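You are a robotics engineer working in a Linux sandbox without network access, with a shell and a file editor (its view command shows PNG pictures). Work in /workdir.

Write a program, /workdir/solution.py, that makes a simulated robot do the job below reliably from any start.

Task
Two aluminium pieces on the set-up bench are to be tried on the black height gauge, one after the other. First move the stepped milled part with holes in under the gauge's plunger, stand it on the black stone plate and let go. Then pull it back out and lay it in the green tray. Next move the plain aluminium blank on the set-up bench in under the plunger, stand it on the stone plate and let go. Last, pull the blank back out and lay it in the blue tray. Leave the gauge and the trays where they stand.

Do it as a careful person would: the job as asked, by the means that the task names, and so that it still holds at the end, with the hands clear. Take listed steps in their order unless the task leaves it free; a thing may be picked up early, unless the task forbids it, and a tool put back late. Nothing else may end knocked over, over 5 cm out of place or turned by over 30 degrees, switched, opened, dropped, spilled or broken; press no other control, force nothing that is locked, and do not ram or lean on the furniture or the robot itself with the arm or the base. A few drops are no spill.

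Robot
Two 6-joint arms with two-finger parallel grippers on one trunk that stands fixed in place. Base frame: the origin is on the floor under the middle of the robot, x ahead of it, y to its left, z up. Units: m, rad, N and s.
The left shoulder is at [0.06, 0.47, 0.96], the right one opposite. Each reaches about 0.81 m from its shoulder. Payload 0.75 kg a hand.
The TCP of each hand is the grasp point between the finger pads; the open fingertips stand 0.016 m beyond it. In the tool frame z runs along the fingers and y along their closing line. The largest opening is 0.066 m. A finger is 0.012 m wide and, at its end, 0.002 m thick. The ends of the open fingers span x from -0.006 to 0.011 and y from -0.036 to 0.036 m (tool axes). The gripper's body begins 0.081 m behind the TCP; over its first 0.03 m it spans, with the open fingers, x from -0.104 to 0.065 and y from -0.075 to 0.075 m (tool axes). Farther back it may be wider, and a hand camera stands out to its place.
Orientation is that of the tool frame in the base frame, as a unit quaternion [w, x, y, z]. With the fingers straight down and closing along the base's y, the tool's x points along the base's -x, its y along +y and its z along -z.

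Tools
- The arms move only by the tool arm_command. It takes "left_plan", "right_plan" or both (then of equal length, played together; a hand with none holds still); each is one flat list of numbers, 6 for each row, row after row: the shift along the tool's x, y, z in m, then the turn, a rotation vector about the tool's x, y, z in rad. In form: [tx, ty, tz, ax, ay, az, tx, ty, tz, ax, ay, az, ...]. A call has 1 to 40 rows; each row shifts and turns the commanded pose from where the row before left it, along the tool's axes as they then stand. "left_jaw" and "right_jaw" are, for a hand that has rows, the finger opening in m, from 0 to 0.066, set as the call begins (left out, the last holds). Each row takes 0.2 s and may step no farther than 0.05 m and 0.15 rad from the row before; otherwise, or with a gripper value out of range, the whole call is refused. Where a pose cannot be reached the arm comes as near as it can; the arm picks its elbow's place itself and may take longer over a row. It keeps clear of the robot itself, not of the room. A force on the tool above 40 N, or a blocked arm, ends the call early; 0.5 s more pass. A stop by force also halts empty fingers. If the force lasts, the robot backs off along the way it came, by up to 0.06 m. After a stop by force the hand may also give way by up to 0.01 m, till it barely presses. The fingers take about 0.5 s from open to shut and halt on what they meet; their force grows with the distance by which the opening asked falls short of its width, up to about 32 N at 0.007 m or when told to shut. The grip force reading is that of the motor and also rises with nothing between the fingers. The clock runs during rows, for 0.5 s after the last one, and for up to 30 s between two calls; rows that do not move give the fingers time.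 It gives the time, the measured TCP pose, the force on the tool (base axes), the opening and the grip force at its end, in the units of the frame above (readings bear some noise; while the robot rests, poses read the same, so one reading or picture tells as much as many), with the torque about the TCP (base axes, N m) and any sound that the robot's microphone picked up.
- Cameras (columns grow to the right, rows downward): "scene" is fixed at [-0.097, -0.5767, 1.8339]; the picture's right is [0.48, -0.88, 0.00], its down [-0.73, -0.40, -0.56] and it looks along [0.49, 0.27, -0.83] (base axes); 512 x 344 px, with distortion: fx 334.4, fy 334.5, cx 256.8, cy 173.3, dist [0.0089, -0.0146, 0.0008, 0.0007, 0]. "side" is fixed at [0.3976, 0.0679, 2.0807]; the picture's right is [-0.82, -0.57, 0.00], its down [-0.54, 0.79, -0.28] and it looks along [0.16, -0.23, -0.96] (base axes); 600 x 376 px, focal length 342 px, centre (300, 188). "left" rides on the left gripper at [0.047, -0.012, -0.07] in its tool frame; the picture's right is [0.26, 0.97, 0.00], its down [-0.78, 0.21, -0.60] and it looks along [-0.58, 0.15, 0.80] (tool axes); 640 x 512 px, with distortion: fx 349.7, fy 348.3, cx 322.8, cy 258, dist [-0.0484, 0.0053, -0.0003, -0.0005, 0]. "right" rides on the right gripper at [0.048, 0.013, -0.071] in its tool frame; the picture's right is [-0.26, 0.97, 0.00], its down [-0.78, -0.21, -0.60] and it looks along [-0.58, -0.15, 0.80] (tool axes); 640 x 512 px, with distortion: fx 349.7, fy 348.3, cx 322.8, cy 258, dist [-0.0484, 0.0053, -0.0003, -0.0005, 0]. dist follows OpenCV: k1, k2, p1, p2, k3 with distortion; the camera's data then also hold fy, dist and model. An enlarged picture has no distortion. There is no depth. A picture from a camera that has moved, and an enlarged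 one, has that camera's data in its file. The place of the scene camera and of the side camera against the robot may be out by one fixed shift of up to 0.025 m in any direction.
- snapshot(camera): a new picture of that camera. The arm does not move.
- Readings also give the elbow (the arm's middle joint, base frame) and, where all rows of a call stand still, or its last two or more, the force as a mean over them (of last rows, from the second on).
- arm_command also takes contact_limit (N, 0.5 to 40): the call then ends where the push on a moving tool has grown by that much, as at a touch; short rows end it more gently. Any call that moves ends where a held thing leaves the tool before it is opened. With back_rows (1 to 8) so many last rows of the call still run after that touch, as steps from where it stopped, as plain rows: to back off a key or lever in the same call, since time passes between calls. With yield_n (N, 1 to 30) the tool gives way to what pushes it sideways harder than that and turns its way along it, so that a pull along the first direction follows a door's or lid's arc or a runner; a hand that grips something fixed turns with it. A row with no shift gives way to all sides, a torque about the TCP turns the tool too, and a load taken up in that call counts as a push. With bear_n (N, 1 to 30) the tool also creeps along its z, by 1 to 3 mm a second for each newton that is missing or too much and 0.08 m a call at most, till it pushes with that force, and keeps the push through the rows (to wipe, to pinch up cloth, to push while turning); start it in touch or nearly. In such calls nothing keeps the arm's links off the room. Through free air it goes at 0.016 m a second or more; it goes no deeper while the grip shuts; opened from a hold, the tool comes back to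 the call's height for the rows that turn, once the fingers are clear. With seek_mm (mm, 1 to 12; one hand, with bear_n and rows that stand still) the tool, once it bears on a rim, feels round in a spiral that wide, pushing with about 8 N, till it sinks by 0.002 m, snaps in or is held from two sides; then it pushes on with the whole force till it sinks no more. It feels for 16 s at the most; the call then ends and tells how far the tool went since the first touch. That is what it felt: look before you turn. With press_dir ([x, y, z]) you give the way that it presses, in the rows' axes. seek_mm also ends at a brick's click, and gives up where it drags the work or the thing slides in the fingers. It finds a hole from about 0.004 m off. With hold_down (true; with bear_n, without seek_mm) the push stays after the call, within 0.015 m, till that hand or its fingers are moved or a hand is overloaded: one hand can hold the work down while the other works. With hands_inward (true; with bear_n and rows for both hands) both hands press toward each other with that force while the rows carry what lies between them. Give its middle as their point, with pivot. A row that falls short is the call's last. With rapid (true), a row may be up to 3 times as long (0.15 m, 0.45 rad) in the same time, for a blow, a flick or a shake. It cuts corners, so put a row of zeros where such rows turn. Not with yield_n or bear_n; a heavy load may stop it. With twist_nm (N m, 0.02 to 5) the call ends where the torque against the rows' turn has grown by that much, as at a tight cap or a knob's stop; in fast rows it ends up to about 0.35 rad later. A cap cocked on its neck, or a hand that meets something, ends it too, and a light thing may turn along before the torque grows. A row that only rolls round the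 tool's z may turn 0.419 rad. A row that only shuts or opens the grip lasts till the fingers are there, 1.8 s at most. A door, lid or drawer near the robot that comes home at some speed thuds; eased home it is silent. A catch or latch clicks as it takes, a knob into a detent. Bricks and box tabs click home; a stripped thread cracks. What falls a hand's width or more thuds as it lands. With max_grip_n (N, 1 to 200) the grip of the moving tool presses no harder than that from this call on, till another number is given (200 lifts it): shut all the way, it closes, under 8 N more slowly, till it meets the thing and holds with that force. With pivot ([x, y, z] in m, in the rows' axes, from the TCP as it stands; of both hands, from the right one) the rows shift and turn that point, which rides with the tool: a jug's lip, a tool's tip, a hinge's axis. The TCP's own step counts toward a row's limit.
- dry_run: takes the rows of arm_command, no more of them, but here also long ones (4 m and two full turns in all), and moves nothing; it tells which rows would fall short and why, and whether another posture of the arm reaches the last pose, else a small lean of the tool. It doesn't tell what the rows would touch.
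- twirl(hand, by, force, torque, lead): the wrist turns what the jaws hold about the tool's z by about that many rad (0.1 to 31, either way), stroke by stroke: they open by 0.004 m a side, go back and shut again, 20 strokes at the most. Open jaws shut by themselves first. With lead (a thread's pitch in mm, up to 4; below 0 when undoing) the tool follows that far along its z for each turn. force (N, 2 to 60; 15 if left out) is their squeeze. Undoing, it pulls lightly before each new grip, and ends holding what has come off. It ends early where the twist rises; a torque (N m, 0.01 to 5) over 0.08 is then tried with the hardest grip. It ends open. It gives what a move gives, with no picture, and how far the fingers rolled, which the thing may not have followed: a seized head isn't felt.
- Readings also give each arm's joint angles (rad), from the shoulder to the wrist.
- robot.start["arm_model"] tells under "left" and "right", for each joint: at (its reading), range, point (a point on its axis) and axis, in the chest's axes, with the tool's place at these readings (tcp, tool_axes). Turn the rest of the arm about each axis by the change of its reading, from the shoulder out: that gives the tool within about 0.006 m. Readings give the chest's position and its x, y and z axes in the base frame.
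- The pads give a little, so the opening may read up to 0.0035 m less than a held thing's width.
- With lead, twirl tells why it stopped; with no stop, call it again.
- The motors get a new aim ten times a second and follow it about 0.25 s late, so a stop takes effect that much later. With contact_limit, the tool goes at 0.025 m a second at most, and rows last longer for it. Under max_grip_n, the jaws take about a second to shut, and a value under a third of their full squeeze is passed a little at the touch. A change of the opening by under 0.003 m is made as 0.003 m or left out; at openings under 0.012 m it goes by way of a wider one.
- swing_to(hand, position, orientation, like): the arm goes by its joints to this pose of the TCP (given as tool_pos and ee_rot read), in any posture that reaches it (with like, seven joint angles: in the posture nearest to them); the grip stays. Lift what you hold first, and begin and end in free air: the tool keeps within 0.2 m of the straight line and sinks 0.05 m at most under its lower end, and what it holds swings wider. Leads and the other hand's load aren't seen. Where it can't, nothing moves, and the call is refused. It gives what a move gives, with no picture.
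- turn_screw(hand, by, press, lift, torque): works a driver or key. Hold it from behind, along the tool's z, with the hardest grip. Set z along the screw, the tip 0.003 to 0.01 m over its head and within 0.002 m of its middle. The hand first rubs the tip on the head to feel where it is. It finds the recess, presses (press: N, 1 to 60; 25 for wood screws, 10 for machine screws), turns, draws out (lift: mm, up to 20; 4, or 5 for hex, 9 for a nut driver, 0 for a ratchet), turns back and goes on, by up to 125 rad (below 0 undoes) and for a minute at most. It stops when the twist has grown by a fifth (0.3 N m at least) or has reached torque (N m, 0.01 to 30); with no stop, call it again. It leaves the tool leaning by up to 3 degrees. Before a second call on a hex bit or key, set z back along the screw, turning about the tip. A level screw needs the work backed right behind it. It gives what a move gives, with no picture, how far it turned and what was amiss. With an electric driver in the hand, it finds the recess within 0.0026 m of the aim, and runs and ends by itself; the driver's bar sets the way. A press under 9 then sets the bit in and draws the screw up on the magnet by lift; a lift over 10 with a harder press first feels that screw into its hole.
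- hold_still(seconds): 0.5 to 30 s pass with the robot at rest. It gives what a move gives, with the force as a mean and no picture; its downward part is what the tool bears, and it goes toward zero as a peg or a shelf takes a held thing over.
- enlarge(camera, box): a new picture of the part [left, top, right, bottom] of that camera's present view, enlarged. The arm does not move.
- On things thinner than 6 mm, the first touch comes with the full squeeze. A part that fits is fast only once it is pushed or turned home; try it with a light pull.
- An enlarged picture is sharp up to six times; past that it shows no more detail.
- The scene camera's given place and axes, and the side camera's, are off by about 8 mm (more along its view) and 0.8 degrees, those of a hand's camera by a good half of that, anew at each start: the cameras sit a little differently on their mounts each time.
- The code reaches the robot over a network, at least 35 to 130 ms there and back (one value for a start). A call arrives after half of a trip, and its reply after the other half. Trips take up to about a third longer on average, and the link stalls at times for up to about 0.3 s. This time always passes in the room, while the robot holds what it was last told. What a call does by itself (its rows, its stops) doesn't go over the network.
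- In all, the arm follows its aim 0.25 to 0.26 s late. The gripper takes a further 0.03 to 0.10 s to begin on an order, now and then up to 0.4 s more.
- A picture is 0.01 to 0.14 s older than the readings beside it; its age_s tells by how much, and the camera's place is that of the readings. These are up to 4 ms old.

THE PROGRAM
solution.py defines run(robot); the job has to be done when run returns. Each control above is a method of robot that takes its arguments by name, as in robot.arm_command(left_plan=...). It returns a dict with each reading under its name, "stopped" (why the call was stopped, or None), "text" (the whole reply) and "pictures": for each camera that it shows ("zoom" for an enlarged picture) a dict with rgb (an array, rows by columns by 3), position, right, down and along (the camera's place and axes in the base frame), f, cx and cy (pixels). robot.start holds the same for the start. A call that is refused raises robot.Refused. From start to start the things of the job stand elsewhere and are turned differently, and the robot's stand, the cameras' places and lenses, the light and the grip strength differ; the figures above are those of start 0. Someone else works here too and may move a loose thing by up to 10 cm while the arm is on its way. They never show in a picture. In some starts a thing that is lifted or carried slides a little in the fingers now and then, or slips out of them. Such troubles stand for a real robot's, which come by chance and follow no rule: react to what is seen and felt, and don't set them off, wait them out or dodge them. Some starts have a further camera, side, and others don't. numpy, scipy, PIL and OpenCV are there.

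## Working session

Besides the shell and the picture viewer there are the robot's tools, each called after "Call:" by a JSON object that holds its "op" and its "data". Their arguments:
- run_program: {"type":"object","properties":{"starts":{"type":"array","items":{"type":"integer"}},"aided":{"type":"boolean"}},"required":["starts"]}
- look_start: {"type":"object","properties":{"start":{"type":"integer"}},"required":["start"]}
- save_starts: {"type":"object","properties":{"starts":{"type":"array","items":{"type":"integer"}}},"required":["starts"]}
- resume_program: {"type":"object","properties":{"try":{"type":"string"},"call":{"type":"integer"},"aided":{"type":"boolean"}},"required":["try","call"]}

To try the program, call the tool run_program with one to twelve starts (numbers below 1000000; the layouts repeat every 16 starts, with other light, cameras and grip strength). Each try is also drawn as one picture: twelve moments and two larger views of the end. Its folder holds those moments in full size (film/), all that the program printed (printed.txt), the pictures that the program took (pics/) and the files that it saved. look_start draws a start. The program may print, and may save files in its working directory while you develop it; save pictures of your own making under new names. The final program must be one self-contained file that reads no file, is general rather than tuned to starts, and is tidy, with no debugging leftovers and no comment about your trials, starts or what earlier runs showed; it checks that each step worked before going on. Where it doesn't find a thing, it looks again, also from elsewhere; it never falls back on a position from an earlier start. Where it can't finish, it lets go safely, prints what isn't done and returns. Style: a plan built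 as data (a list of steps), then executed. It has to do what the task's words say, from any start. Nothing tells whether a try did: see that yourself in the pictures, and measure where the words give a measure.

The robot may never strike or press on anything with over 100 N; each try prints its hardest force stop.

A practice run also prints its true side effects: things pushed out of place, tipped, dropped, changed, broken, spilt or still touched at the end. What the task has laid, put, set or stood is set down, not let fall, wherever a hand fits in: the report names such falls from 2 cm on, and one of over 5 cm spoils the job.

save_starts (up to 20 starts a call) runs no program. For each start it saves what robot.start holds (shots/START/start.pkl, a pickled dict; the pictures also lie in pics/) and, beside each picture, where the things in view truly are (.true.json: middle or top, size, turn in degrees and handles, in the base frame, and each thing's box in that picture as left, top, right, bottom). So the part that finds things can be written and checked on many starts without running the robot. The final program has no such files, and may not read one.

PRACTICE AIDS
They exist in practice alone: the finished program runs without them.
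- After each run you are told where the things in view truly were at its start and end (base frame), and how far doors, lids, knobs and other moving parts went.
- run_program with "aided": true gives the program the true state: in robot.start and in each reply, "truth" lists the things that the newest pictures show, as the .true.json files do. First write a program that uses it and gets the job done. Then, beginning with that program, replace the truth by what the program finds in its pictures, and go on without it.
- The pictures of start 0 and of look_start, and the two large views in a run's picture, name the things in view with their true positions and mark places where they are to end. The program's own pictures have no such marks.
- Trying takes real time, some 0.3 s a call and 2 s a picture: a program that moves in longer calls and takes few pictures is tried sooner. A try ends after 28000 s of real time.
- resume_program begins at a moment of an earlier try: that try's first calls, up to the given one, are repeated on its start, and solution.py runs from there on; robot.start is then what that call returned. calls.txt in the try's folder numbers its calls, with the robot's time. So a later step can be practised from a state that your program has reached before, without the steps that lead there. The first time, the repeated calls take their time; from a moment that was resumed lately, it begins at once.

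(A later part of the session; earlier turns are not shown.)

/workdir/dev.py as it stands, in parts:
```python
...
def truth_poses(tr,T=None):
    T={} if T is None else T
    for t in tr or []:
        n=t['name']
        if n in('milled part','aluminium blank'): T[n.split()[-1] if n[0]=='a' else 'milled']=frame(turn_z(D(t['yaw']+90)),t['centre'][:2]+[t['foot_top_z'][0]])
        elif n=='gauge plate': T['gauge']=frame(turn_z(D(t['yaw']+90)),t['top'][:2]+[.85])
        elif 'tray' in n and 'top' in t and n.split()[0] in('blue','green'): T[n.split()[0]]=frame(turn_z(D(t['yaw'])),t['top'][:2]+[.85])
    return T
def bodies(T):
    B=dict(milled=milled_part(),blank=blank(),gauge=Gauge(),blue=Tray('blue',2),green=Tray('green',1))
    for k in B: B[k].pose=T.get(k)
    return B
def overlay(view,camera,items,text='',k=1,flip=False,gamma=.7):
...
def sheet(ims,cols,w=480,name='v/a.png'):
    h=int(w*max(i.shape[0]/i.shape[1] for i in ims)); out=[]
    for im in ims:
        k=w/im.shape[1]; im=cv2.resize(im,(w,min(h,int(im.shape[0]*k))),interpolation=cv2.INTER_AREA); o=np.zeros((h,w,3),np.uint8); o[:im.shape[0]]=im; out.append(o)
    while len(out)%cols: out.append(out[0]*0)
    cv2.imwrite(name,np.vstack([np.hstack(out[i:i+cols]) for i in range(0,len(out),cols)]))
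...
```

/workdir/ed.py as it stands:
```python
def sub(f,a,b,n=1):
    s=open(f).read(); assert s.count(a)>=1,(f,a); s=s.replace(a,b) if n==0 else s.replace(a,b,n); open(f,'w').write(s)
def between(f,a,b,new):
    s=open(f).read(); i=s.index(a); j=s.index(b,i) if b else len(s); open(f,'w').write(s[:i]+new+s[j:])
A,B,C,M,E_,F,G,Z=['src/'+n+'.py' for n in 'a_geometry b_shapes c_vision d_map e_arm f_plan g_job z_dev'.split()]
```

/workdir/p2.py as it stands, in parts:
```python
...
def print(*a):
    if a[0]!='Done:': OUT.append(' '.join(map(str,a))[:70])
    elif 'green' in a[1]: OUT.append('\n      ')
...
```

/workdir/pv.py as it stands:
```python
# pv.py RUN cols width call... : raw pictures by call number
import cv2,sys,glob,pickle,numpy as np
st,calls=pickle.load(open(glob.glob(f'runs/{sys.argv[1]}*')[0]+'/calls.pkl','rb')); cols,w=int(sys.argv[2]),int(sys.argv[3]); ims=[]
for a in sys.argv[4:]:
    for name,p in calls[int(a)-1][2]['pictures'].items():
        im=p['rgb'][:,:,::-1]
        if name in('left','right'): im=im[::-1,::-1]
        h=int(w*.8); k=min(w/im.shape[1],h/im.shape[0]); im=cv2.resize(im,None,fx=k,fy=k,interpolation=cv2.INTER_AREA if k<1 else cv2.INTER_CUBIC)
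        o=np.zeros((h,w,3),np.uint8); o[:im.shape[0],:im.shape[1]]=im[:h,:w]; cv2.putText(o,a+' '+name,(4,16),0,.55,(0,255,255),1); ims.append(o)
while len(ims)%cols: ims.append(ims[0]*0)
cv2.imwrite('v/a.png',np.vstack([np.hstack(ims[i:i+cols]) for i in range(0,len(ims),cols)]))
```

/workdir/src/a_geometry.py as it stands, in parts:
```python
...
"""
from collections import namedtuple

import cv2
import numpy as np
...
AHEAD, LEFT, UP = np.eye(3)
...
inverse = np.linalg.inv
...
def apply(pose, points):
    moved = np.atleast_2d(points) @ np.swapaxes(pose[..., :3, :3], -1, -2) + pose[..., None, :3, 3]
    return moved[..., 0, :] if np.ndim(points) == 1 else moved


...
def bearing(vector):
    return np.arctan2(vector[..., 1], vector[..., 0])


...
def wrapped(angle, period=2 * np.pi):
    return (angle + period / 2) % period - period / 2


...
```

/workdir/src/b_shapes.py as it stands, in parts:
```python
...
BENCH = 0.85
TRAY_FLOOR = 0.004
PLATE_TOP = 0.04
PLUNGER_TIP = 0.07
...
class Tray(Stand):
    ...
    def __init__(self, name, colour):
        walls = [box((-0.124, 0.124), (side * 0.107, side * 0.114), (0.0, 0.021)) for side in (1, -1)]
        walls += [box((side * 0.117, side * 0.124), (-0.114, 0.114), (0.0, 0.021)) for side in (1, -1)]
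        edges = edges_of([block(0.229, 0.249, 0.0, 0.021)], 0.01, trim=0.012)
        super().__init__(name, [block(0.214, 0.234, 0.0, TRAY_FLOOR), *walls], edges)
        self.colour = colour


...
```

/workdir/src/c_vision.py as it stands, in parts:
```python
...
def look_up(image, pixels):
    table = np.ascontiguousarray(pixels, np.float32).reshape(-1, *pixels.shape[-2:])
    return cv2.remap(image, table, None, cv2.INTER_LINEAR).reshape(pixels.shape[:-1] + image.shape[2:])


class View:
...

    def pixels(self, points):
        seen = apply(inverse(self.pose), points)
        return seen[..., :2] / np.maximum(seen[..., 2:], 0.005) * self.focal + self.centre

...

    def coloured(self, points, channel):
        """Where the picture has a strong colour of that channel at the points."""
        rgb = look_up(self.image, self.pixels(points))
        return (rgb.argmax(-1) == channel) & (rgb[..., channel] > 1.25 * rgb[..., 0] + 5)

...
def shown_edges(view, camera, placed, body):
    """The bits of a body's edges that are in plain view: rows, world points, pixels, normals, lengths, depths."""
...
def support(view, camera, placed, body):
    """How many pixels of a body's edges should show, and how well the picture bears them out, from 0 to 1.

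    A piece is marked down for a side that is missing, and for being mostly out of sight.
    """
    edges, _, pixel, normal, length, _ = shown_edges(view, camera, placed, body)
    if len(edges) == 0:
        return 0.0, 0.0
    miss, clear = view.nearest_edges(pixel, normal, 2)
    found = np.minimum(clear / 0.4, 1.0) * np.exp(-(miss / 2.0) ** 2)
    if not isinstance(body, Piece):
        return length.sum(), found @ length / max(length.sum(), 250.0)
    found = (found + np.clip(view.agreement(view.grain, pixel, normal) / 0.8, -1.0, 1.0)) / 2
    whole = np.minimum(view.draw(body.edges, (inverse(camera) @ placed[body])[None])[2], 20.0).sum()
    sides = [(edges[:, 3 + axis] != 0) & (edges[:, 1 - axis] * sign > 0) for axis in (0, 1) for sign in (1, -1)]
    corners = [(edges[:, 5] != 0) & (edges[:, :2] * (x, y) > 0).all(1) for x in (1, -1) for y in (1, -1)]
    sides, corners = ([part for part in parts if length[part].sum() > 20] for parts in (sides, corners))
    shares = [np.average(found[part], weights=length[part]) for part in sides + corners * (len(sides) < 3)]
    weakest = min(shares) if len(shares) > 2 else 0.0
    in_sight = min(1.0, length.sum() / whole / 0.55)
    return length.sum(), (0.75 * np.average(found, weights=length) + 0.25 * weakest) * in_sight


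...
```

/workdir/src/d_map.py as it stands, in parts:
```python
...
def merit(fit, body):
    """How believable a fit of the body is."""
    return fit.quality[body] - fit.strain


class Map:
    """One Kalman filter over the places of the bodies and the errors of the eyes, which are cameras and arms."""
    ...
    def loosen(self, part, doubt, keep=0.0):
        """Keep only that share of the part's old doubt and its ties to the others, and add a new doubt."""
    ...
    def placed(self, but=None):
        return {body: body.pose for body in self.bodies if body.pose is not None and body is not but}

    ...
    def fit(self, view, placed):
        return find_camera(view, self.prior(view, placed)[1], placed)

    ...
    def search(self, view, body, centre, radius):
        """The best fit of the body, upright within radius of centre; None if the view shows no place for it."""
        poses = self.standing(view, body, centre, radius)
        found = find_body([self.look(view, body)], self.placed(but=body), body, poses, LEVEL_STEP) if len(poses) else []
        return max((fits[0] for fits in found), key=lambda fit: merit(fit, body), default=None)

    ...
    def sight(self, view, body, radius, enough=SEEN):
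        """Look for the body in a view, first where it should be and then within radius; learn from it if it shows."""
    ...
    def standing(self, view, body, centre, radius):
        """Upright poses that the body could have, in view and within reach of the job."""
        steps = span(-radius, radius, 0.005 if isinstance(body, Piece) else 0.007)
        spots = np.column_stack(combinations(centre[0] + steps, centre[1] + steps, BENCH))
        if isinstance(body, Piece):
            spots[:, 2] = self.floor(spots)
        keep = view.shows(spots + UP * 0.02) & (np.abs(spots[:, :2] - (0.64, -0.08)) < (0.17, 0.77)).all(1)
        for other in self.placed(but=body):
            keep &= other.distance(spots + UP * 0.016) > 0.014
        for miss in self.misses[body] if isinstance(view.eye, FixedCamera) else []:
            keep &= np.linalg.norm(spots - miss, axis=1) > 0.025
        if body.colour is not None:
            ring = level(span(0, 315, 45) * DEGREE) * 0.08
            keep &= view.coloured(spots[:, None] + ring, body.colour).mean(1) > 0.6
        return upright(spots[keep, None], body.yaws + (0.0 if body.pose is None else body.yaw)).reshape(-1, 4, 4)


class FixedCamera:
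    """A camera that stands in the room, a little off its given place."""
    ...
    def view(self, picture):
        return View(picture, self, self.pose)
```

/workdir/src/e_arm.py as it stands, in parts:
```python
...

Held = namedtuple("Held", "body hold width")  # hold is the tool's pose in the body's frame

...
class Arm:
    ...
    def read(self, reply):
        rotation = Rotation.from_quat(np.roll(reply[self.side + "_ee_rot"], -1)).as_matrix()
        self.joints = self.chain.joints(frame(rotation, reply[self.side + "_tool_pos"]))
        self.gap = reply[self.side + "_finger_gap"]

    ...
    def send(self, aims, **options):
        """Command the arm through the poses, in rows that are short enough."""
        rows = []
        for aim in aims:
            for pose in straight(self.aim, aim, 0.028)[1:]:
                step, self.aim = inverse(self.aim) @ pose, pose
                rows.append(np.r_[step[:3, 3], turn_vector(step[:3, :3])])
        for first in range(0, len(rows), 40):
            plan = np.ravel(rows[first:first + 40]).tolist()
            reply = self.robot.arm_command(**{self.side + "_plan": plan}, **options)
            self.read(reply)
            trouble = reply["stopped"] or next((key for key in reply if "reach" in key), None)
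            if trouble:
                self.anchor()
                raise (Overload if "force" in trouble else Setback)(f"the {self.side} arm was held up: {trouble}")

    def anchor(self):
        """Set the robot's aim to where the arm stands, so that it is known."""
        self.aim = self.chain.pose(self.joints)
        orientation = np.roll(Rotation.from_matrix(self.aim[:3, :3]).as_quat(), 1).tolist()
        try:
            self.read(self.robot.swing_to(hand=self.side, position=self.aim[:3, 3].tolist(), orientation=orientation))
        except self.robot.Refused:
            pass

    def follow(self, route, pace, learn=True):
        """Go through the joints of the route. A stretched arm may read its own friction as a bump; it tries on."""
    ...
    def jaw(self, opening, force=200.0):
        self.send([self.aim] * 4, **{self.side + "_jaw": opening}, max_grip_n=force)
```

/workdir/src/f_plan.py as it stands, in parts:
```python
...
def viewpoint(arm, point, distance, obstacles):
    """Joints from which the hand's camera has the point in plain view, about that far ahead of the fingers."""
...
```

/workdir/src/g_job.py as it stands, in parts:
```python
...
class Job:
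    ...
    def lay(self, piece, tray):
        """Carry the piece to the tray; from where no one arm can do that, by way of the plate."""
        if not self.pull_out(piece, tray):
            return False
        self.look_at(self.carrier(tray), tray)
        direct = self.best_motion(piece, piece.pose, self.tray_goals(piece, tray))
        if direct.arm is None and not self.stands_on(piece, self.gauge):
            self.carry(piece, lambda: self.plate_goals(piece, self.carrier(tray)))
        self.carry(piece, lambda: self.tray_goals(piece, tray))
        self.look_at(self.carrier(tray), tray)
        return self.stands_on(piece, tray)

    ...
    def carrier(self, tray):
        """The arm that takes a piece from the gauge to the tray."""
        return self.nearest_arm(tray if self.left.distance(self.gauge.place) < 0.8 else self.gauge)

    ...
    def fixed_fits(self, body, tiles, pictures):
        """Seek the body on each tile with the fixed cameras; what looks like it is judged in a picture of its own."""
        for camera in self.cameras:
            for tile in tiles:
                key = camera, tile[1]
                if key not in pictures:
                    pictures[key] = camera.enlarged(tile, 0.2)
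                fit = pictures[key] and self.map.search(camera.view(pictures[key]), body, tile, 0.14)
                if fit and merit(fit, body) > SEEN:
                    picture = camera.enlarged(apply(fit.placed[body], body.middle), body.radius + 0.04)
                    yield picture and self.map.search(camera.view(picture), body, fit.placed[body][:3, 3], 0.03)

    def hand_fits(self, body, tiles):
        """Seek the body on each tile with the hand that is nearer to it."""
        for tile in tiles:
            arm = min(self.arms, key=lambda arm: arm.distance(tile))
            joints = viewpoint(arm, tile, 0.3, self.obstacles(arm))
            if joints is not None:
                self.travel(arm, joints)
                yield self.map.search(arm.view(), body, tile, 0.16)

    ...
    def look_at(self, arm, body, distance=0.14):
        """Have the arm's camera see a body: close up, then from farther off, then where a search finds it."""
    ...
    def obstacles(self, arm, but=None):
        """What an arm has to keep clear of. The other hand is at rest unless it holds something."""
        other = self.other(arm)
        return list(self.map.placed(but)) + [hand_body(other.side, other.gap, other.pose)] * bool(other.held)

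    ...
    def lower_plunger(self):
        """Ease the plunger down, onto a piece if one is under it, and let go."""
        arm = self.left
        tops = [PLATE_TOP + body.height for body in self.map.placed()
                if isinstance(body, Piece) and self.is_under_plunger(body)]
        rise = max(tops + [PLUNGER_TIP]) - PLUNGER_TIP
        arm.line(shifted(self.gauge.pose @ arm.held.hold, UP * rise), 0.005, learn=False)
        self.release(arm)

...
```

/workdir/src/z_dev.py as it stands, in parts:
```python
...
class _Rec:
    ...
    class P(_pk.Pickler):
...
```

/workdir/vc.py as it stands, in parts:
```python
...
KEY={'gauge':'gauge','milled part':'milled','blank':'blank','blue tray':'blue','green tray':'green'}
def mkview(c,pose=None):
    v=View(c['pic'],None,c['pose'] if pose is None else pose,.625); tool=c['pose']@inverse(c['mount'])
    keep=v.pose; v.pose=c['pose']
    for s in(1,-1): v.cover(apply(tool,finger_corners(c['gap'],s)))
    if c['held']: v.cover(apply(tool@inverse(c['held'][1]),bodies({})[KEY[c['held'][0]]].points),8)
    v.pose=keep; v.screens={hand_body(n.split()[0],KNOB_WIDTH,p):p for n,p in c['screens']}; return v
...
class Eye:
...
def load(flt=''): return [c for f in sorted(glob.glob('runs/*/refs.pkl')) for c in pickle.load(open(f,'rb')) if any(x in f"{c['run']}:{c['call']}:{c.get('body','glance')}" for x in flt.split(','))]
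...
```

View /workdir/v/a.png

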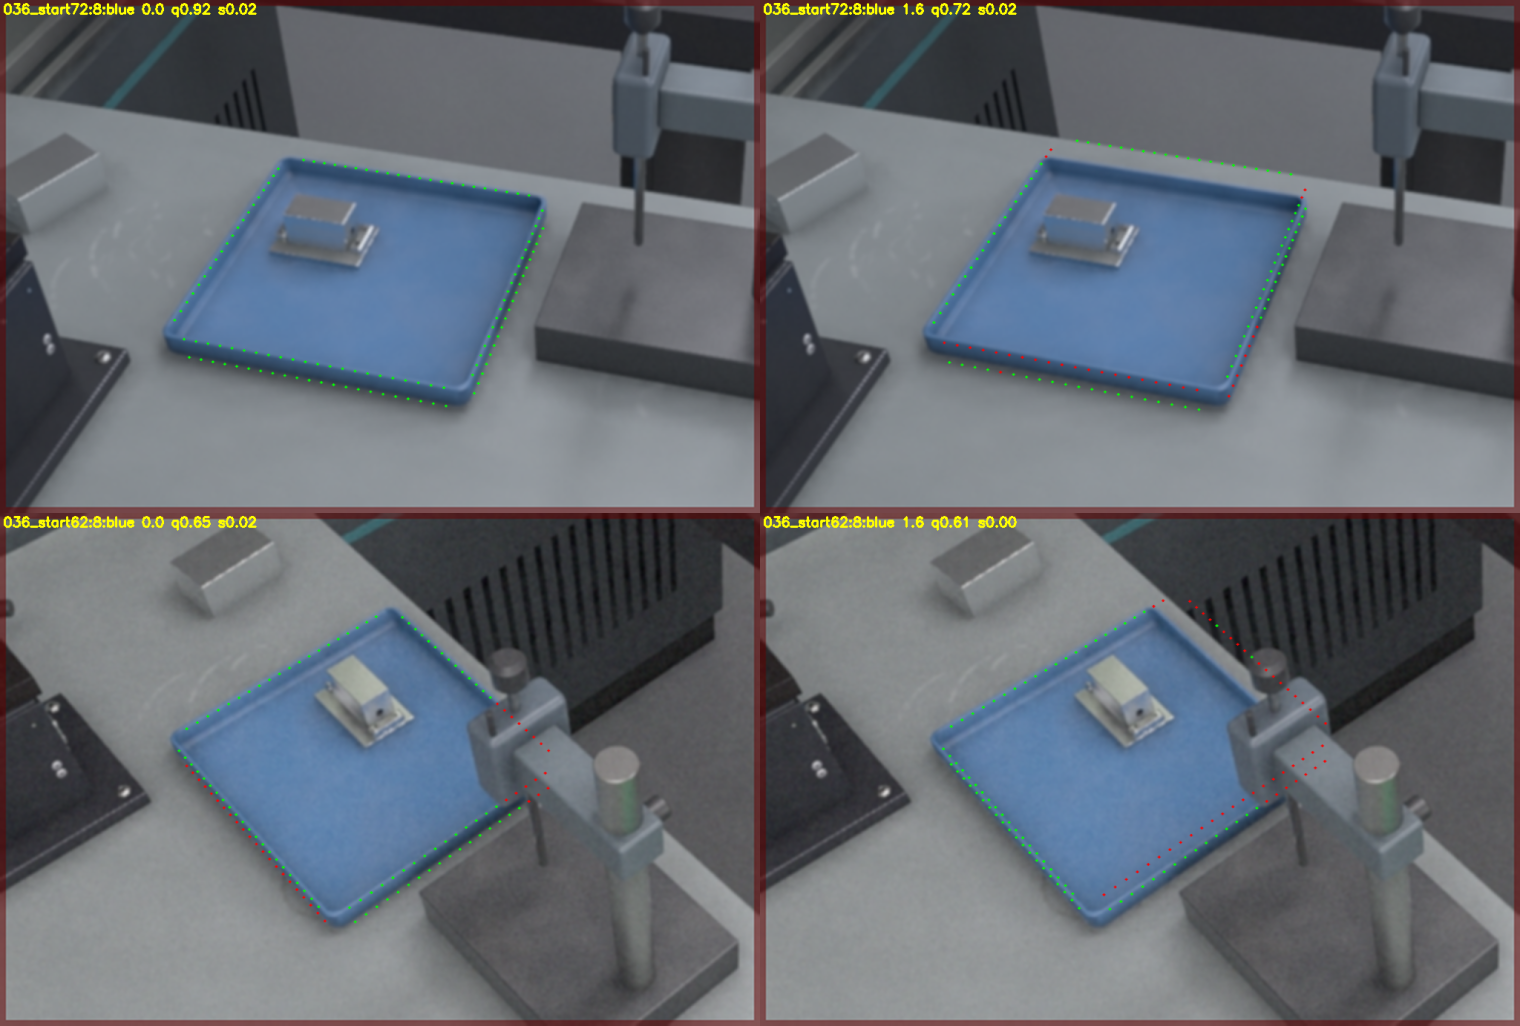

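```bash
cd /workdir && python3 - <<'E'
from ed import *
sub(C,'''    def pixels(self, points):
        seen = apply(inverse(self.pose), points)
''','''    def pixels(self, points, camera=None):
        seen = apply(inverse(self.pose if camera is None else camera), points)
''')
sub(C,'''    def coloured(self, points, channel):
        """Where the picture has a strong colour of that channel at the points."""
        rgb = look_up(self.image, self.pixels(points))
''','''    def coloured(self, points, channel, camera=None):
        """Where the picture has a strong colour of that channel at the points."""
        rgb = look_up(self.image, self.pixels(points, camera))
''')
sub(C,'''    A piece is marked down for a side that is missing, and for being mostly out of sight.
    """
    edges, _, pixel,''','''    A tray's edges have to border on its colour. A piece is marked down for a side that is missing, and for being
    mostly out of sight.
    """
    edges, points, pixel,''')
sub(C,'''    if not isinstance(body, Piece):
        return length''','''    if body.colour is not None:
        found *= view.coloured(0.94 * points + 0.06 * apply(placed[body], body.middle), body.colour, camera)
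    if not isinstance(body, Piece):
        return length''')
sub(G,'body.radius + 0.04)','max(body.radius + 0.04, 0.15))')
sub(G,'joints = viewpoint(arm, tile, 0.3, self.obstacles(arm))','joints = viewpoint(arm, tile, 0.25 + body.radius, self.obstacles(arm))')
E
cat > vr.py <<'E'
# vr.py : offline search for the trays in the enlarged pictures of runs 035/036
exec(open('dev.py').read())
import multiprocessing as mp
def one(d):
    st,calls=pickle.load(open(d+'/calls.pkl','rb')); T=truth_poses(st['truth']); out=[]
    for n,k,r in calls: T=truth_poses(r.get('truth'),T)
    for key in('blue','green'):
        for camn in('scene','side'):
            b=bodies({})[key]; M=Map([b]); cam=FixedCamera(type('R',(),dict(start=st)),camn,M); best=None
            for n,k,r in calls[:45]:
                if n=='enlarge' and k['camera']==camn:
                    v=cam.view(r['pictures']['zoom']); px=v.pixels(apply(T[key],b.middle)[None])[0]; e=np.linalg.norm(px-v.centre*0-np.array(v.image.shape[1::-1])/2)
                    if k['box'][3]-k['box'][1]>90 and (best is None or e<best[0]): best=e,v
            if best is None or best[0]>80: continue
            f=M.search(best[1],b,T[key][:3,3]+(.012,-.01,0),.04); P=f.placed[b]
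            out.append(f"{key[0]}{camn[1]} {merit(f,b):.2f}/{wrapped(np.degrees(bearing(P[:,0])-bearing(T[key][:,0])),180):.0f}")
    return d[5:]+' '+' '.join(out)
cv2.setNumThreads(1)
for r in mp.Pool(2).map(one,sorted(glob.glob('runs/03[46]*'))): print(r)
E
python3 vr.py; python3 vc.py test tray | head
```

```text
034_start51 bc 0.83/-0 gc 0.96/-0
034_start57 bc 0.91/0 gc 0.77/1
034_start60 bc 0.70/0
034_start61 bc 0.71/1 bi 0.93/-0 gc 0.86/0
034_start62 bc 0.69/-0 bi 0.95/0 gc 0.98/0
034_start63 bc 0.67/-1
036_start61 bc 0.73/1 bi 0.93/-0 gc 0.86/1 gi 0.84/-0
036_start62 bc 0.68/-0 bi 0.95/0 gc 0.98/0 gi 0.87/1
036_start66 bc 0.86/-1 bi 0.99/0 gc 0.87/-0 gi 0.95/0
036_start67 bc 0.92/-1 bi 0.99/-0 gc 0.92/-1 gi 0.74/-1
036_start68 bc 0.80/-0 bi 0.87/-0 gc 0.92/-0 gi 0.82/-1
036_start69 bc 0.74/-0 bi 0.96/-0 gc 0.98/0 gi 0.78/1
036_start70 bc 0.95/0 bi 0.93/0 gc 0.95/0 gi 0.92/1
036_start72 bc 0.73/0 bi 0.89/0 gc 0.70/-0 gi 0.84/0
tray 18 fail 0 err p50/90/max 2.0 17.4 40.7 q p10/50 0.95 0.97 t0.3
    016 39 115 0 ok e [12.  9.  8.] y0 q0.96 pre [12. 11. 11.] ref 0.85 0.98
    022 40 131 0 ok e [-17.   6.  -0.] y89 q0.97 pre [-1. -1. -0.] ref 0.60 0.85
    022 40 171 0 ok e [ 9. 10.  7.] y-1 q0.92 pre [8. 9. 8.] ref 0.73 0.88
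    022 40 251 0 ok e [-41.   2.  -1.] y90 q0.95 pre [ 0.  0. -1.] ref 0.61 0.89
```

```bash
cd /workdir && cat cl.py; sed -n '/^\[144\]/,/^\[170\]/p' runs/035_start71/ev.txt | cut -c1-170 | head -24; python3 cl.py 035_start71 144 156 | cut -c1-200 | head -16
```

```text
# cl.py RUN from to side : readings per call
import pickle,glob,sys,numpy as np
np.set_printoptions(precision=2,suppress=True,linewidth=200)
s,c=pickle.load(open(glob.glob(f'runs/{sys.argv[1]}*')[0]+'/calls.pkl','rb')); sd=sys.argv[4] if len(sys.argv)>4 else 'right'
for i in range(int(sys.argv[2])-1,int(sys.argv[3])):
    n,k,r=c[i]
    if sd+'_tool_pos' in r: print(i+1,n[:5],len(k.get(sd+'_plan',[]))//6,(np.array(r[sd+'_tool_pos'])*1e3).round().astype(int),'q',np.array(r[sd+'_joint angles'])[[0,1,3,4,5,6]],'F',np.round(r[sd+'_wrist_force']).astype(int),'T',r[sd+'_ft_torque'],'g',r[sd+'_finger_gap'],(r['stopped'] or '')[:18],r.get('sound',''))
    else: print(i+1,n)
[144]    jaw r 52 20.5
[146]   glance none true 36,-452;-41 z0.850 tilt0 est 39,-455,0
[146]     settle r 0 err -2,-1,0 bend 0.92 pitch 0.98 F 23,11,0
[150]     settle r 3 err 0,0,-0 bend 1.16 pitch 0.64 F -18,-7,8
[152] STOP None {'right hand out of reach, approached as far as the arm can': "row 1 (row 1: the arm can't take that pose from this posture; short by 0.0 m and 0.052 rad)
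[153] Setback: the right arm was held up: right hand out of reach, approached as far as the arm can
[154]    jaw r 66 0.1
[167] FALLEN True 4 est 39,-455;-20 true 37,-452;-22 z0.850 tilt0
[167] PLAN blank Cr c25 d30/20 h0 b6 ga(-60,-50;30)
[169]   see r blank q0.82 jump -0,-0,0 est 39,-455;-21 true 37,-452;-22 z0.850 tilt0 
[169] PLAN blank Cr c25 d30/20 h0 b6 ga(-60,-50;30)
[171]     settle r 0 err -0,1,-2 bend 1.37 pitch 0.76 F -15,-6,4
[172]   see r blank q0.77 jump -1,-2,-1 est 41,-455;-21 true 37,-452;-22 z0.850 tilt0 
[173]     settle r 0 err 1,-0,0 bend 1.33 pitch 0.74 F -12,-6,4
[174]     settle r 0 err -1,1,-1 bend 1.22 pitch 0.72 F -18,-7,4
[175]    jaw r 50 20.2
[177]     settle r 1 err -0,0,-0 bend 1.20 pitch 0.73 F 22,10,-12
[184]   glance q0.68 jump -0,3,1 true -58,-47;29 z0.904 tilt10 est -55,-46,62
[185]     settle r 0 err 0,1,-2 bend 0.69 pitch 0.40 F 2,3,1
[187]    jaw r 66 0.2
[191]   see r blank q0.90 jump -2,-1,1 est -56,-47;29 true -55,-46;29 z0.890 tilt0 
[191] Done: stand the blank on the stone plate
[195]   see l gauge q0.83 jump 0,-1,-0   
[197]     settle l 0 err 1,0,-3 bend 1.23 pitch 0.70 F -16,13,-3
144 arm_c 4 [ 674 -324  891] q [ 0.48  1.09  0.58 -0.91  1.41  1.58] F [33 18  0] T [-0.26, 0.25, -0.32] g 0.0517  
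145 arm_c 40 [ 673 -327  891] q [ 0.47  0.9   0.96 -0.96  1.13  1.62] F [25 14  0] T [0.0, 0.15, -0.43] g 0.0513  
146 arm_c 22 [ 672 -328  890] q [ 0.45  0.82  1.11 -1.    0.98  1.6 ] F [23 11  0] T [-0.07, 0.13, -0.4] g 0.0513  
147 arm_c 35 [ 671 -331  890] q [ 0.39  0.68  1.38 -1.08  0.62  1.5 ] F [18  9 -1] T [-0.08, 0.1, -0.45] g 0.051  
148 arm_c 5 [ 671 -331  890] q [ 0.39  0.68  1.38 -1.07  0.62  1.49] F [-6 -4  4] T [0.22, -0.26, 0.28] g 0.051  
149 arm_c 6 [ 671 -330  890] q [ 0.39  0.69  1.36 -1.06  0.63  1.48] F [-16  -7   6] T [0.37, 0.08, -0.01] g 0.0507  
150 arm_c 4 [ 674 -330  889] q [ 0.39  0.69  1.35 -1.07  0.63  1.49] F [-18  -7   8] T [0.03, 0.1, -0.13] g 0.0507  
151 arm_c 5 [ 674 -330  889] q [ 0.39  0.69  1.36 -1.1   0.63  1.51] F [12  5 15] T [-0.11, 0.11, -0.5] g 0.0507  
152 arm_c 4 [ 675 -330  890] q [ 0.39  0.7   1.36 -1.1   0.62  1.52] F [1 0 1] T [-0.08, 0.08, -0.18] g 0.0656  
153 swing 0 [ 674 -330  886] q [ 0.39  0.7   1.36 -1.1   0.63  1.52] F [1 0 5] T [0.01, 0.05, -0.08] g 0.0656  
154 arm_c 4 [ 674 -330  885] q [ 0.39  0.7   1.36 -1.1   0.62  1.52] F [1 0 4] T [0.01, 0.07, -0.08] g 0.0656  
155 arm_c 16 [ 651 -323  904] q [ 0.42  0.61  1.45 -1.1   0.65  1.54] F [18  7 -6] T [0.19, -0.07, 0.29] g 0.0656  
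156 arm_c 14 [ 617 -313  931] q [ 0.47  0.49  1.57 -1.09  0.68  1.57] F [17  8 -6] T [0.12, -0.1, 0.37] g 0.0656  
```

```bash
cd /workdir && sed -n '/^\[186\]/,/^\[232\]/p' runs/035_start78/ev.txt | cut -c1-150 | grep -v PLAN | head -34; python3 cl.py 035_start78 190 230 left | cut -c1-200 | head -24
```

```text
[186]   glance none true -47,-42;61 z0.906 tilt0 est -49,-43,58
[187]     settle r 0 err -1,1,0 bend 1.05 pitch 0.54 F 2,-0,1
[189]    jaw r 66 0.1
[193]   see r blank q0.90 jump -4,-8,-1 est -50,-38;62 true -50,-38;62 z0.890 tilt0 
[193] Done: stand the blank on the stone plate
[197]   see l gauge q0.82 jump 1,-2,-0   
[200]     settle l 1 err 1,0,-0 bend 1.03 pitch 0.59 F -11,13,-2
[201]   see l gauge q0.79 jump 0,-0,0   
[202]     settle l 0 err -0,1,1 bend 0.97 pitch 0.57 F -16,18,-2
[203]     settle l 0 err -0,0,-1 bend 0.75 pitch 0.53 F -17,17,-2
[204]    jaw l 23 12.1
[205]     settle l 0 err 2,0,-2 bend 0.65 pitch 0.54 F -10,12,0
[207]   see r blank q0.88 jump -0,-0,0 est -50,-38;62 true -50,-38;62 z0.890 tilt0 plunger 0.0217
[209]     settle r 0 err -0,1,-2 bend 1.31 pitch 0.44 F -14,-8,2
[210]   see r blank q0.70 jump 0,-0,0 est -50,-39;62 true -50,-38;62 z0.890 tilt0 plunger 0.021
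[211]     settle r 0 err -0,0,-1 bend 1.26 pitch 0.44 F -13,-8,4
[213]     settle r 1 err 0,0,1 bend 1.12 pitch 0.42 F 16,10,-7
[214]    jaw r 50 33.1
[216]   glance q0.74 jump 1,-0,-0 true -25,-19;61 z0.890 tilt0 est -25,-19,40
[216]     settle r 0 err -0,0,0 bend 0.91 pitch 0.44 F 
[217]     settle r 0 err -1,1,0 bend 0.66 pitch 0.50 F -11,-8,6
[219]    jaw r 66 0.0
[222] STOP stopped in row 14 (left hand): the force on the tool passed its limit at 40 N (the readings are from after the {} [0.89]
[224] STOP stopped in row 11 (left hand): the force on the tool passed its limit at 40 N (the readings are from after the {} [0.897]
[226] STOP stopped in row 7 (left hand): the force on the tool passed its limit at 40 N (the readings are from after the  {} [0.904]
[227] Setback: the left arm was held up: stopped in row 7 (left hand): the force on the tool passed its limit at 40 N (the readings are from after the
[229]    jaw l 66 0.1
[231] Done: move the blank in under the plunger and let go
[235]   see r blank q0.74 jump 0,3,-0 est 1,1;60 true 1,1;60 z0.890 tilt0 plunger 0.01
[240]     settle r 3 err -1,1,-1 bend 0.98 pitch 0.46 F 9,6,-6
[241]   see r blank q0.75 jump 0,-1,-0 est 1,1;60 true 1,1;60 z0.890 tilt0 plunger 0.01
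[243]     settle r 1 err 0,-0,1 bend 0.91 pitch 0.44 F 22,11,-4
[245]     settle r 1 err 1,-0,1 bend 0.69 pitch 0.47 F -1,-0,-8
[246]    jaw r 50 33.1
190 arm_c 0 [ 358  472 1116] q [-0.   -0.37  1.78 -0.01  1.46 -0.01] F [2 2 0] T [-0.02, -0.04, -0.04] g 0.0655  
191 arm_c 0 [ 358  472 1117] q [-0.   -0.37  1.78 -0.01  1.46 -0.01] F [2 1 0] T [-0.04, -0.08, -0.04] g 0.0655  
192 arm_c 0 [ 357  472 1117] q [-0.   -0.37  1.78 -0.01  1.46 -0.01] F [ 2  1 -1] T [-0.05, -0.03, -0.06] g 0.0655  
193 snapshot
194 arm_c 0 [ 357  472 1117] q [-0.   -0.37  1.78 -0.01  1.46 -0.01] F [2 0 1] T [-0.05, -0.01, -0.03] g 0.0655  
195 arm_c 40 [ 520   68 1037] q [ 0.76  0.58  0.89 -0.13  1.15  0.3 ] F [-20  21 -10] T [-0.26, -0.36, -0.01] g 0.0655  
196 arm_c 2 [ 519   65 1038] q [ 0.76  0.58  0.89 -0.14  1.15  0.3 ] F [1 1 4] T [0.19, 0.43, 0.06] g 0.0655  
197 snapshot
198 arm_c 27 [ 536   43 1141] q [ 0.91  0.4   1.36 -1.73  0.62  1.83] F [-10  14  -1] T [-0.02, 0.2, -0.31] g 0.0655  
199 arm_c 12 [ 561   34 1139] q [ 0.88  0.48  1.24 -1.67  0.58  1.75] F [-15  15  -3] T [0.06, -0.17, 0.42] g 0.0655  
200 arm_c 4 [ 563   34 1143] q [ 0.88  0.49  1.23 -1.69  0.59  1.77] F [-11  13  -2] T [0.03, -0.06, -0.06] g 0.0655  
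201 snapshot
202 arm_c 8 [ 574   30 1144] q [ 0.87  0.52  1.16 -1.65  0.57  1.72] F [-16  18  -2] T [0.06, -0.13, 0.43] g 0.0655  
203 arm_c 18 [ 608   20 1143] q [ 0.83  0.66  0.94 -1.51  0.53  1.54] F [-17  17  -2] T [0.07, -0.03, 0.42] g 0.0655  
204 arm_c 4 [ 610   20 1143] q [ 0.83  0.66  0.93 -1.5   0.52  1.53] F [-14  14   1] T [0.03, -0.11, -0.34] g 0.0232  
205 arm_c 18 [ 610   19 1166] q [ 0.83  0.67  0.84 -1.34  0.54  1.36] F [-10  12   0] T [-0.07, 0.08, -0.35] g 0.0232  
206 arm_c 0 [ 610   19 1165] q [ 0.83  0.67  0.84 -1.34  0.54  1.36] F [-8  8  0] T [-0.04, 0.09, -0.22] g 0.0232  
207 snapshot
208 arm_c 0 [ 610   19 1165] q [ 0.83  0.67  0.84 -1.34  0.54  1.36] F [-7  8  0] T [-0.07, 0.07, -0.11] g 0.0232  
209 arm_c 0 [ 610   19 1165] q [ 0.83  0.67  0.84 -1.34  0.54  1.36] F [-8  7  0] T [-0.04, 0.06, -0.15] g 0.0232  
210 snapshot
211 arm_c 0 [ 610   19 1164] q [ 0.83  0.67  0.84 -1.34  0.54  1.36] F [-8  8  0] T [-0.03, 0.06, -0.1] g 0.0232  
212 arm_c 0 [ 610   19 1164] q [ 0.83  0.67  0.84 -1.35  0.54  1.36] F [-7  6  1] T [-0.05, 0.06, -0.05] g 0.023  
213 arm_c 0 [ 610   19 1164] q [ 0.83  0.67  0.84 -1.35  0.54  1.36] F [-7  7 -1] T [-0.03, 0.12, -0.05] g 0.023  
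```

```bash
cd /workdir && python3 cl.py 035_start78 214 231 left | cut -c1-170; python3 - <<'E'
import pickle,numpy as np
st,c=pickle.load(open('runs/035_start78/calls.pkl','rb'))
for i in range(203,231):
    r=c[i][2]; T={t['name']:t for t in r.get('truth') or []}
    print(i+1,T.get('gauge plunger',{}).get('now'),T.get('gauge plate',{}).get('top'),end=' | ')
print(); print(c[221][2]['text'][:400])
E
python3 pv.py 035_start78 3 500 201 210 215
```

```text
214 arm_c 0 [ 610   19 1164] q [ 0.83  0.67  0.84 -1.35  0.54  1.36] F [-7  6  0] T [0.02, 0.1, -0.06] g 0.023  
215 arm_c 0 [ 611   19 1163] q [ 0.83  0.67  0.84 -1.35  0.54  1.36] F [-7  6  0] T [0.0, 0.08, -0.04] g 0.023  
216 snapshot
217 arm_c 0 [ 611   19 1163] q [ 0.83  0.67  0.84 -1.35  0.54  1.36] F [-6  5  0] T [0.0, 0.05, 0.02] g 0.023  
218 arm_c 0 [ 611   19 1162] q [ 0.83  0.67  0.84 -1.35  0.54  1.36] F [-6  5  0] T [-0.01, 0.07, 0.13] g 0.023  
219 arm_c 0 [ 611   19 1162] q [ 0.83  0.67  0.84 -1.35  0.54  1.36] F [-5  5  0] T [0.0, 0.05, 0.01] g 0.023  
220 arm_c 0 [ 611   19 1162] q [ 0.83  0.67  0.84 -1.35  0.54  1.36] F [-6  5  0] T [-0.01, 0.05, 0.02] g 0.023  
221 arm_c 0 [ 611   19 1162] q [ 0.83  0.67  0.84 -1.35  0.54  1.36] F [-7  5  1] T [-0.02, 0.1, -0.04] g 0.023  
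222 arm_c 18 [ 611   20 1154] q [ 0.83  0.66  0.89 -1.42  0.52  1.44] F [-6  8 -4] T [-0.01, -0.12, 0.35] g 0.0228 stopped in row 14  
223 swing 0 [ 611   19 1154] q [ 0.83  0.66  0.89 -1.42  0.52  1.44] F [-2  2  5] T [-0.04, 0.0, 0.37] g 0.0228  
224 arm_c 14 [ 611   20 1154] q [ 0.82  0.66  0.9  -1.44  0.52  1.46] F [-3  7 -4] T [-0.03, -0.17, 0.34] g 0.0228 stopped in row 11  
225 swing 0 [ 611   19 1154] q [ 0.82  0.66  0.9  -1.43  0.52  1.45] F [-1  1  5] T [-0.09, 0.07, 0.42] g 0.0228  
226 arm_c 7 [ 610   20 1154] q [ 0.82  0.66  0.9  -1.46  0.52  1.48] F [-6  8 -3] T [0.03, -0.14, 0.46] g 0.0228 stopped in row 7 ( 
227 swing 0 [ 610   19 1153] q [ 0.82  0.66  0.9  -1.46  0.52  1.48] F [-2  3  5] T [-0.01, 0.01, 0.38] g 0.0228  
228 arm_c 5 [ 610   20 1154] q [ 0.82  0.66  0.91 -1.46  0.52  1.49] F [ 25 -23   1] T [-0.21, -0.02, -0.37] g 0.0228  
229 arm_c 4 [ 608   18 1152] q [ 0.83  0.66  0.91 -1.45  0.53  1.47] F [ 18 -21  -1] T [0.07, -0.09, 0.29] g 0.0659  
230 arm_c 23 [ 579   26 1149] q [ 0.86  0.55  1.11 -1.58  0.55  1.63] F [ 19 -20   2] T [-0.11, 0.12, -0.41] g 0.0659  
231 arm_c 19 [ 536   39 1150] q [ 0.92  0.4   1.33 -1.68  0.62  1.76] F [ 16 -18   0] T [0.05, 0.0, -0.28] g 0.0659  
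204 -0.0 [0.618, 0.018, 0.89] | 205 0.0221 [0.618, 0.018, 0.89] | 206 0.0217 [0.618, 0.018, 0.89] | 207 0.0217 [0.618, 0.018, 0.89] | 208 0.0212 [0.618, 0.018, 0.89] | 209 0.021 [0.618, 0.018, 0.89] | 210 0.021 [0.618, 0.018, 0.89] | 211 0.0208 [0.618, 0.018, 0.89] | 212 0.0205 [0.618, 0.018, 0.89] | 213 0.0204 [0.618, 0.018, 0.89] | 214 0.0202 [0.618, 0.018, 0.89] | 215 0.0197 [0.618, 0.018, 0.89] | 216 0.0197 [0.618, 0.018, 0.89] | 217 0.019 [0.618, 0.018, 0.89] | 218 0.0189 [0.618, 0.018, 0.89] | 219 0.0187 [0.618, 0.018, 0.89] | 220 0.0184 [0.618, 0.018, 0.89] | 221 0.0181 [0.618, 0.018, 0.89] | 222 0.01 [0.618, 0.018, 0.89] | 223 0.01 [0.618, 0.018, 0.89] | 224 0.01 [0.618, 0.018, 0.89] | 225 0.01 [0.618, 0.018, 0.89] | 226 0.01 [0.618, 0.018, 0.89] | 227 0.01 [0.618, 0.018, 0.89] | 228 0.01 [0.618, 0.018, 0.89] | 229 0.01 [0.618, 0.018, 0.89] | 230 0.01 [0.618, 0.018, 0.89] | 231 0.01 [0.618, 0.018, 0.89] | 
t: 673.6
left_tool_pos: [0.6106, 0.0195, 1.1538]
left_ee_rot: [0.678, 0.108, 0.719, -0.109]
left_wrist_force: [-6.0, 8.4, -4.5]
left_ft_torque: [-0.01, -0.12, 0.35]
left_finger_gap: 0.0228
left_gripper_force: 13.4
left_joint angles: [0.826, 0.661, 0.0, 0.89, -1.419, 0.524, 1.438]
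left_elbow: [0.2172, 0.3, 1.16]
right_tool_pos: [0.585, -0.0547, 0.9625]
right_ee_rot: [0.431, -0.405, 0.765, 0.254]
ri
```

View /workdir/v/a.png

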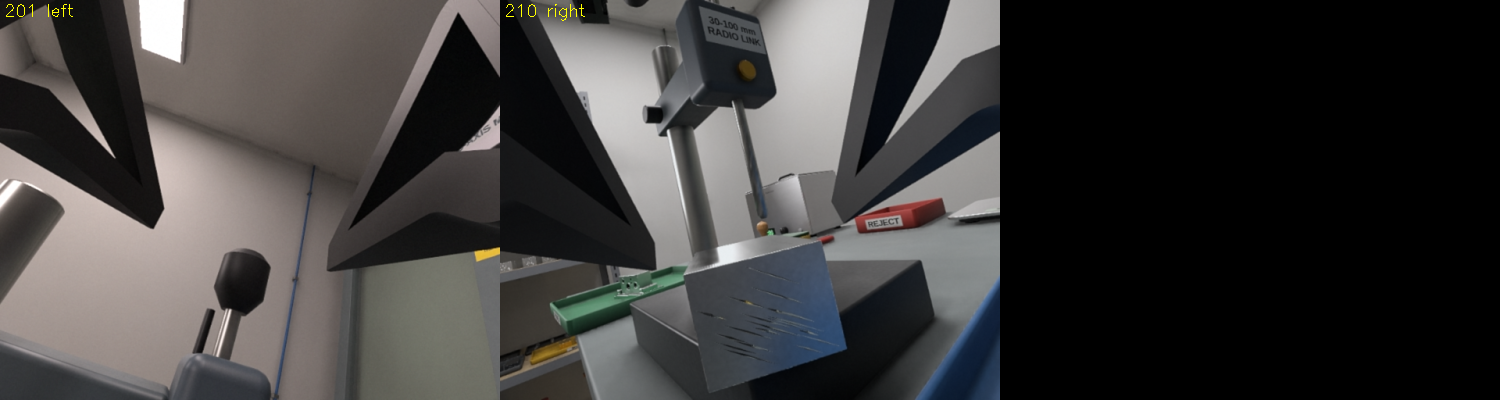

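```bash
cd /workdir && cat > vu.py <<'E'
# vu.py filter : overlays before/after sight for offline cases
exec(open('vc.py').read().split("if __name__")[0])
ims=[]
for c in load(sys.argv[1]):
    B=bodies({KEY[n]:p for n,p in c['placed'].items()}); M=Map([B[KEY[n]] for n in c['placed']]); v=mkview(c); v.eye=Eye(c['pose']); M.loosen(v.eye,np.zeros(6))
    for b in M.bodies: M.loosen(b,np.zeros(6))
    idx=np.r_[:6].tolist()+[6+6*i+k for i in range(len(M.bodies)) for k in(0,1,5)]
    if len(c['prior'])==len(M.spread): idx=np.arange(len(M.spread))
    M.spread[np.ix_(idx,idx)]=c['prior']; b=B[KEY[c['body']]]
    for f in (M.fit(v,{b:b.pose,**M.placed(but=b)}),M.search(v,b,b.place,c['radius'])):
        ims.append(overlay(v,f.camera,f.placed,f"{c['run']}:{c['call']} q{f.quality[b]:.2f} s{f.strain:.2f}",k=2,flip=True))
sheet(ims,2,640)
E
python3 vu.py 022_start40:131,022_start40:251
```

```text
(no output)
```

View /workdir/v/a.png

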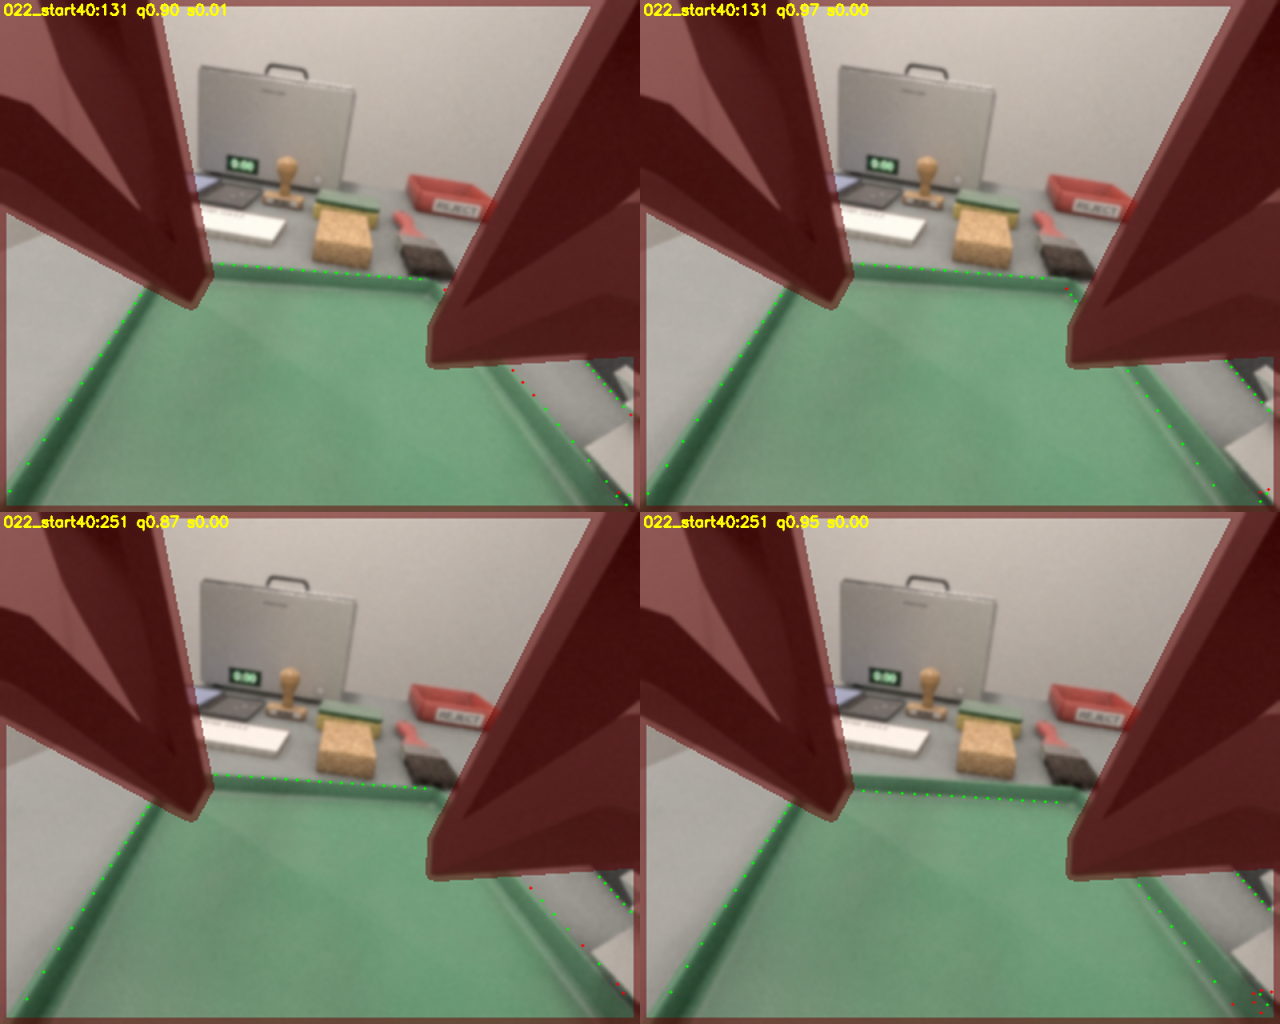

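```bash
cd /workdir && python3 - <<'E'
from ed import *
sub(C,'''        found *= view.coloured(0.94 * points + 0.06 * apply(placed[body], body.middle), body.colour, camera)
''','''        beside = [edges[:, :3] * (1.05, 1.05, 0.0) + UP * height for height in (0.0, TRAY_RIM)]
        probes = apply(placed[body], np.array([edges[:, :3] * (0.94, 0.94, 1.0), *beside]))
        inside, low, high = view.coloured(probes, body.colour, camera)
        found *= inside & ~(low & high)
''')
sub(C,"edges, points, pixel, normal, length, _ = shown_edges(view, camera, placed, body)\n    if len(edges) == 0","edges, _, pixel, normal, length, _ = shown_edges(view, camera, placed, body)\n    if len(edges) == 0")
sub(C,"A tray's edges have to border on its colour. A piece is marked down for a side that is missing, and for being\n    mostly out of sight.","A tray's colour has to end at its edges. A piece is marked down for a side that is missing, and for being mostly\n    out of sight.")
sub(B,'TRAY_FLOOR = 0.004\n','TRAY_FLOOR, TRAY_RIM = 0.004, 0.021\n')
sub(B,'(0.0, 0.021))','(0.0, TRAY_RIM))',0)
sub(B,'0.249, 0.0, 0.021)','0.249, 0.0, TRAY_RIM)')
sub(G,'self.look_at(self.carrier(tray), tray)','self.look_at(self.carrier(tray), tray, 0.22)',0)
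sub(G,'''        """Ease the plunger down, onto a piece if one is under it, and let go."""''','''        """Ease the plunger down till it all but rests, on a piece if one is under it, and let go."""''')
sub(G,'rise = max(tops + [PLUNGER_TIP]) - PLUNGER_TIP\n','rise = max(tops + [PLUNGER_TIP]) - PLUNGER_TIP + 0.003\n')
sub(E_,'''Held = namedtuple(''','''class Shortfall(Setback):
    """An arm has not got to a pose that it was sent to."""


Held = namedtuple(''')
between(E_,'''            trouble = reply["stopped"] or''','''    def anchor(''','''            stop, short = reply["stopped"], any("reach" in key for key in reply)
            if stop or short:
                self.anchor()
                kind = Shortfall if not stop else Overload if "force" in stop else Setback
                raise kind(f"the {self.side} arm was held up: {stop or 'a pose is out of its reach'}")

''')
sub(E_,'''        self.send([self.aim] * 4, **{self.side + "_jaw": opening}, max_grip_n=force)
''','''        with suppress(Shortfall):
            self.send([self.aim] * 4, **{self.side + "_jaw": opening}, max_grip_n=force)
''')
sub(E_,'''        try:
            self.read(self.robot.swing_to(hand=self.side, position=self.aim[:3, 3].tolist(), orientation=orientation))
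        except self.robot.Refused:
            pass
''','''        with suppress(self.robot.Refused):
            self.read(self.robot.swing_to(hand=self.side, position=self.aim[:3, 3].tolist(), orientation=orientation))
''')
sub(A,'from collections import namedtuple\n','from collections import namedtuple\nfrom contextlib import suppress\n')
E
python3 vr.py; python3 vc.py test tray | head
```

```text
034_start51 bc 0.81/-0 gc 0.96/-0
034_start57 bc 0.91/0 gc 0.77/1
034_start60 bc 0.70/0
034_start61 bc 0.68/1 bi 0.93/-0 gc 0.80/0
034_start62 bc 0.69/-0 bi 0.95/0 gc 0.98/0
034_start63 bc 0.52/-2
036_start61 bc 0.70/1 bi 0.93/-0 gc 0.82/0 gi 0.84/-0
036_start62 bc 0.68/-0 bi 0.95/0 gc 0.98/0 gi 0.87/1
036_start66 bc 0.86/-1 bi 0.99/0 gc 0.87/-0 gi 0.95/0
036_start67 bc 0.92/-1 bi 0.99/-0 gc 0.92/-1 gi 0.74/-1
036_start68 bc 0.79/0 bi 0.87/-0 gc 0.92/-0 gi 0.82/-1
036_start69 bc 0.71/-1 bi 0.96/-0 gc 0.98/0 gi 0.77/1
036_start70 bc 0.77/0 bi 0.93/0 gc 0.95/0 gi 0.92/1
036_start72 bc 0.73/0 bi 0.89/0 gc 0.67/-0 gi 0.84/0
tray 18 fail 0 err p50/90/max 3.0 16.1 29.3 q p10/50 0.78 0.94 t0.5
    016 39 115 0 ok e [14. 10.  9.] y0 q0.92 pre [12. 11. 11.] ref 0.85 0.98
    022 38 275 0 ok e [29.  0.  1.] y-0 q0.96 pre [5. 1. 1.] ref 0.83 0.98
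    022 40 171 0 ok e [ 9. 10.  7.] y-1 q0.91 pre [8. 9. 8.] ref 0.73 0.88
```

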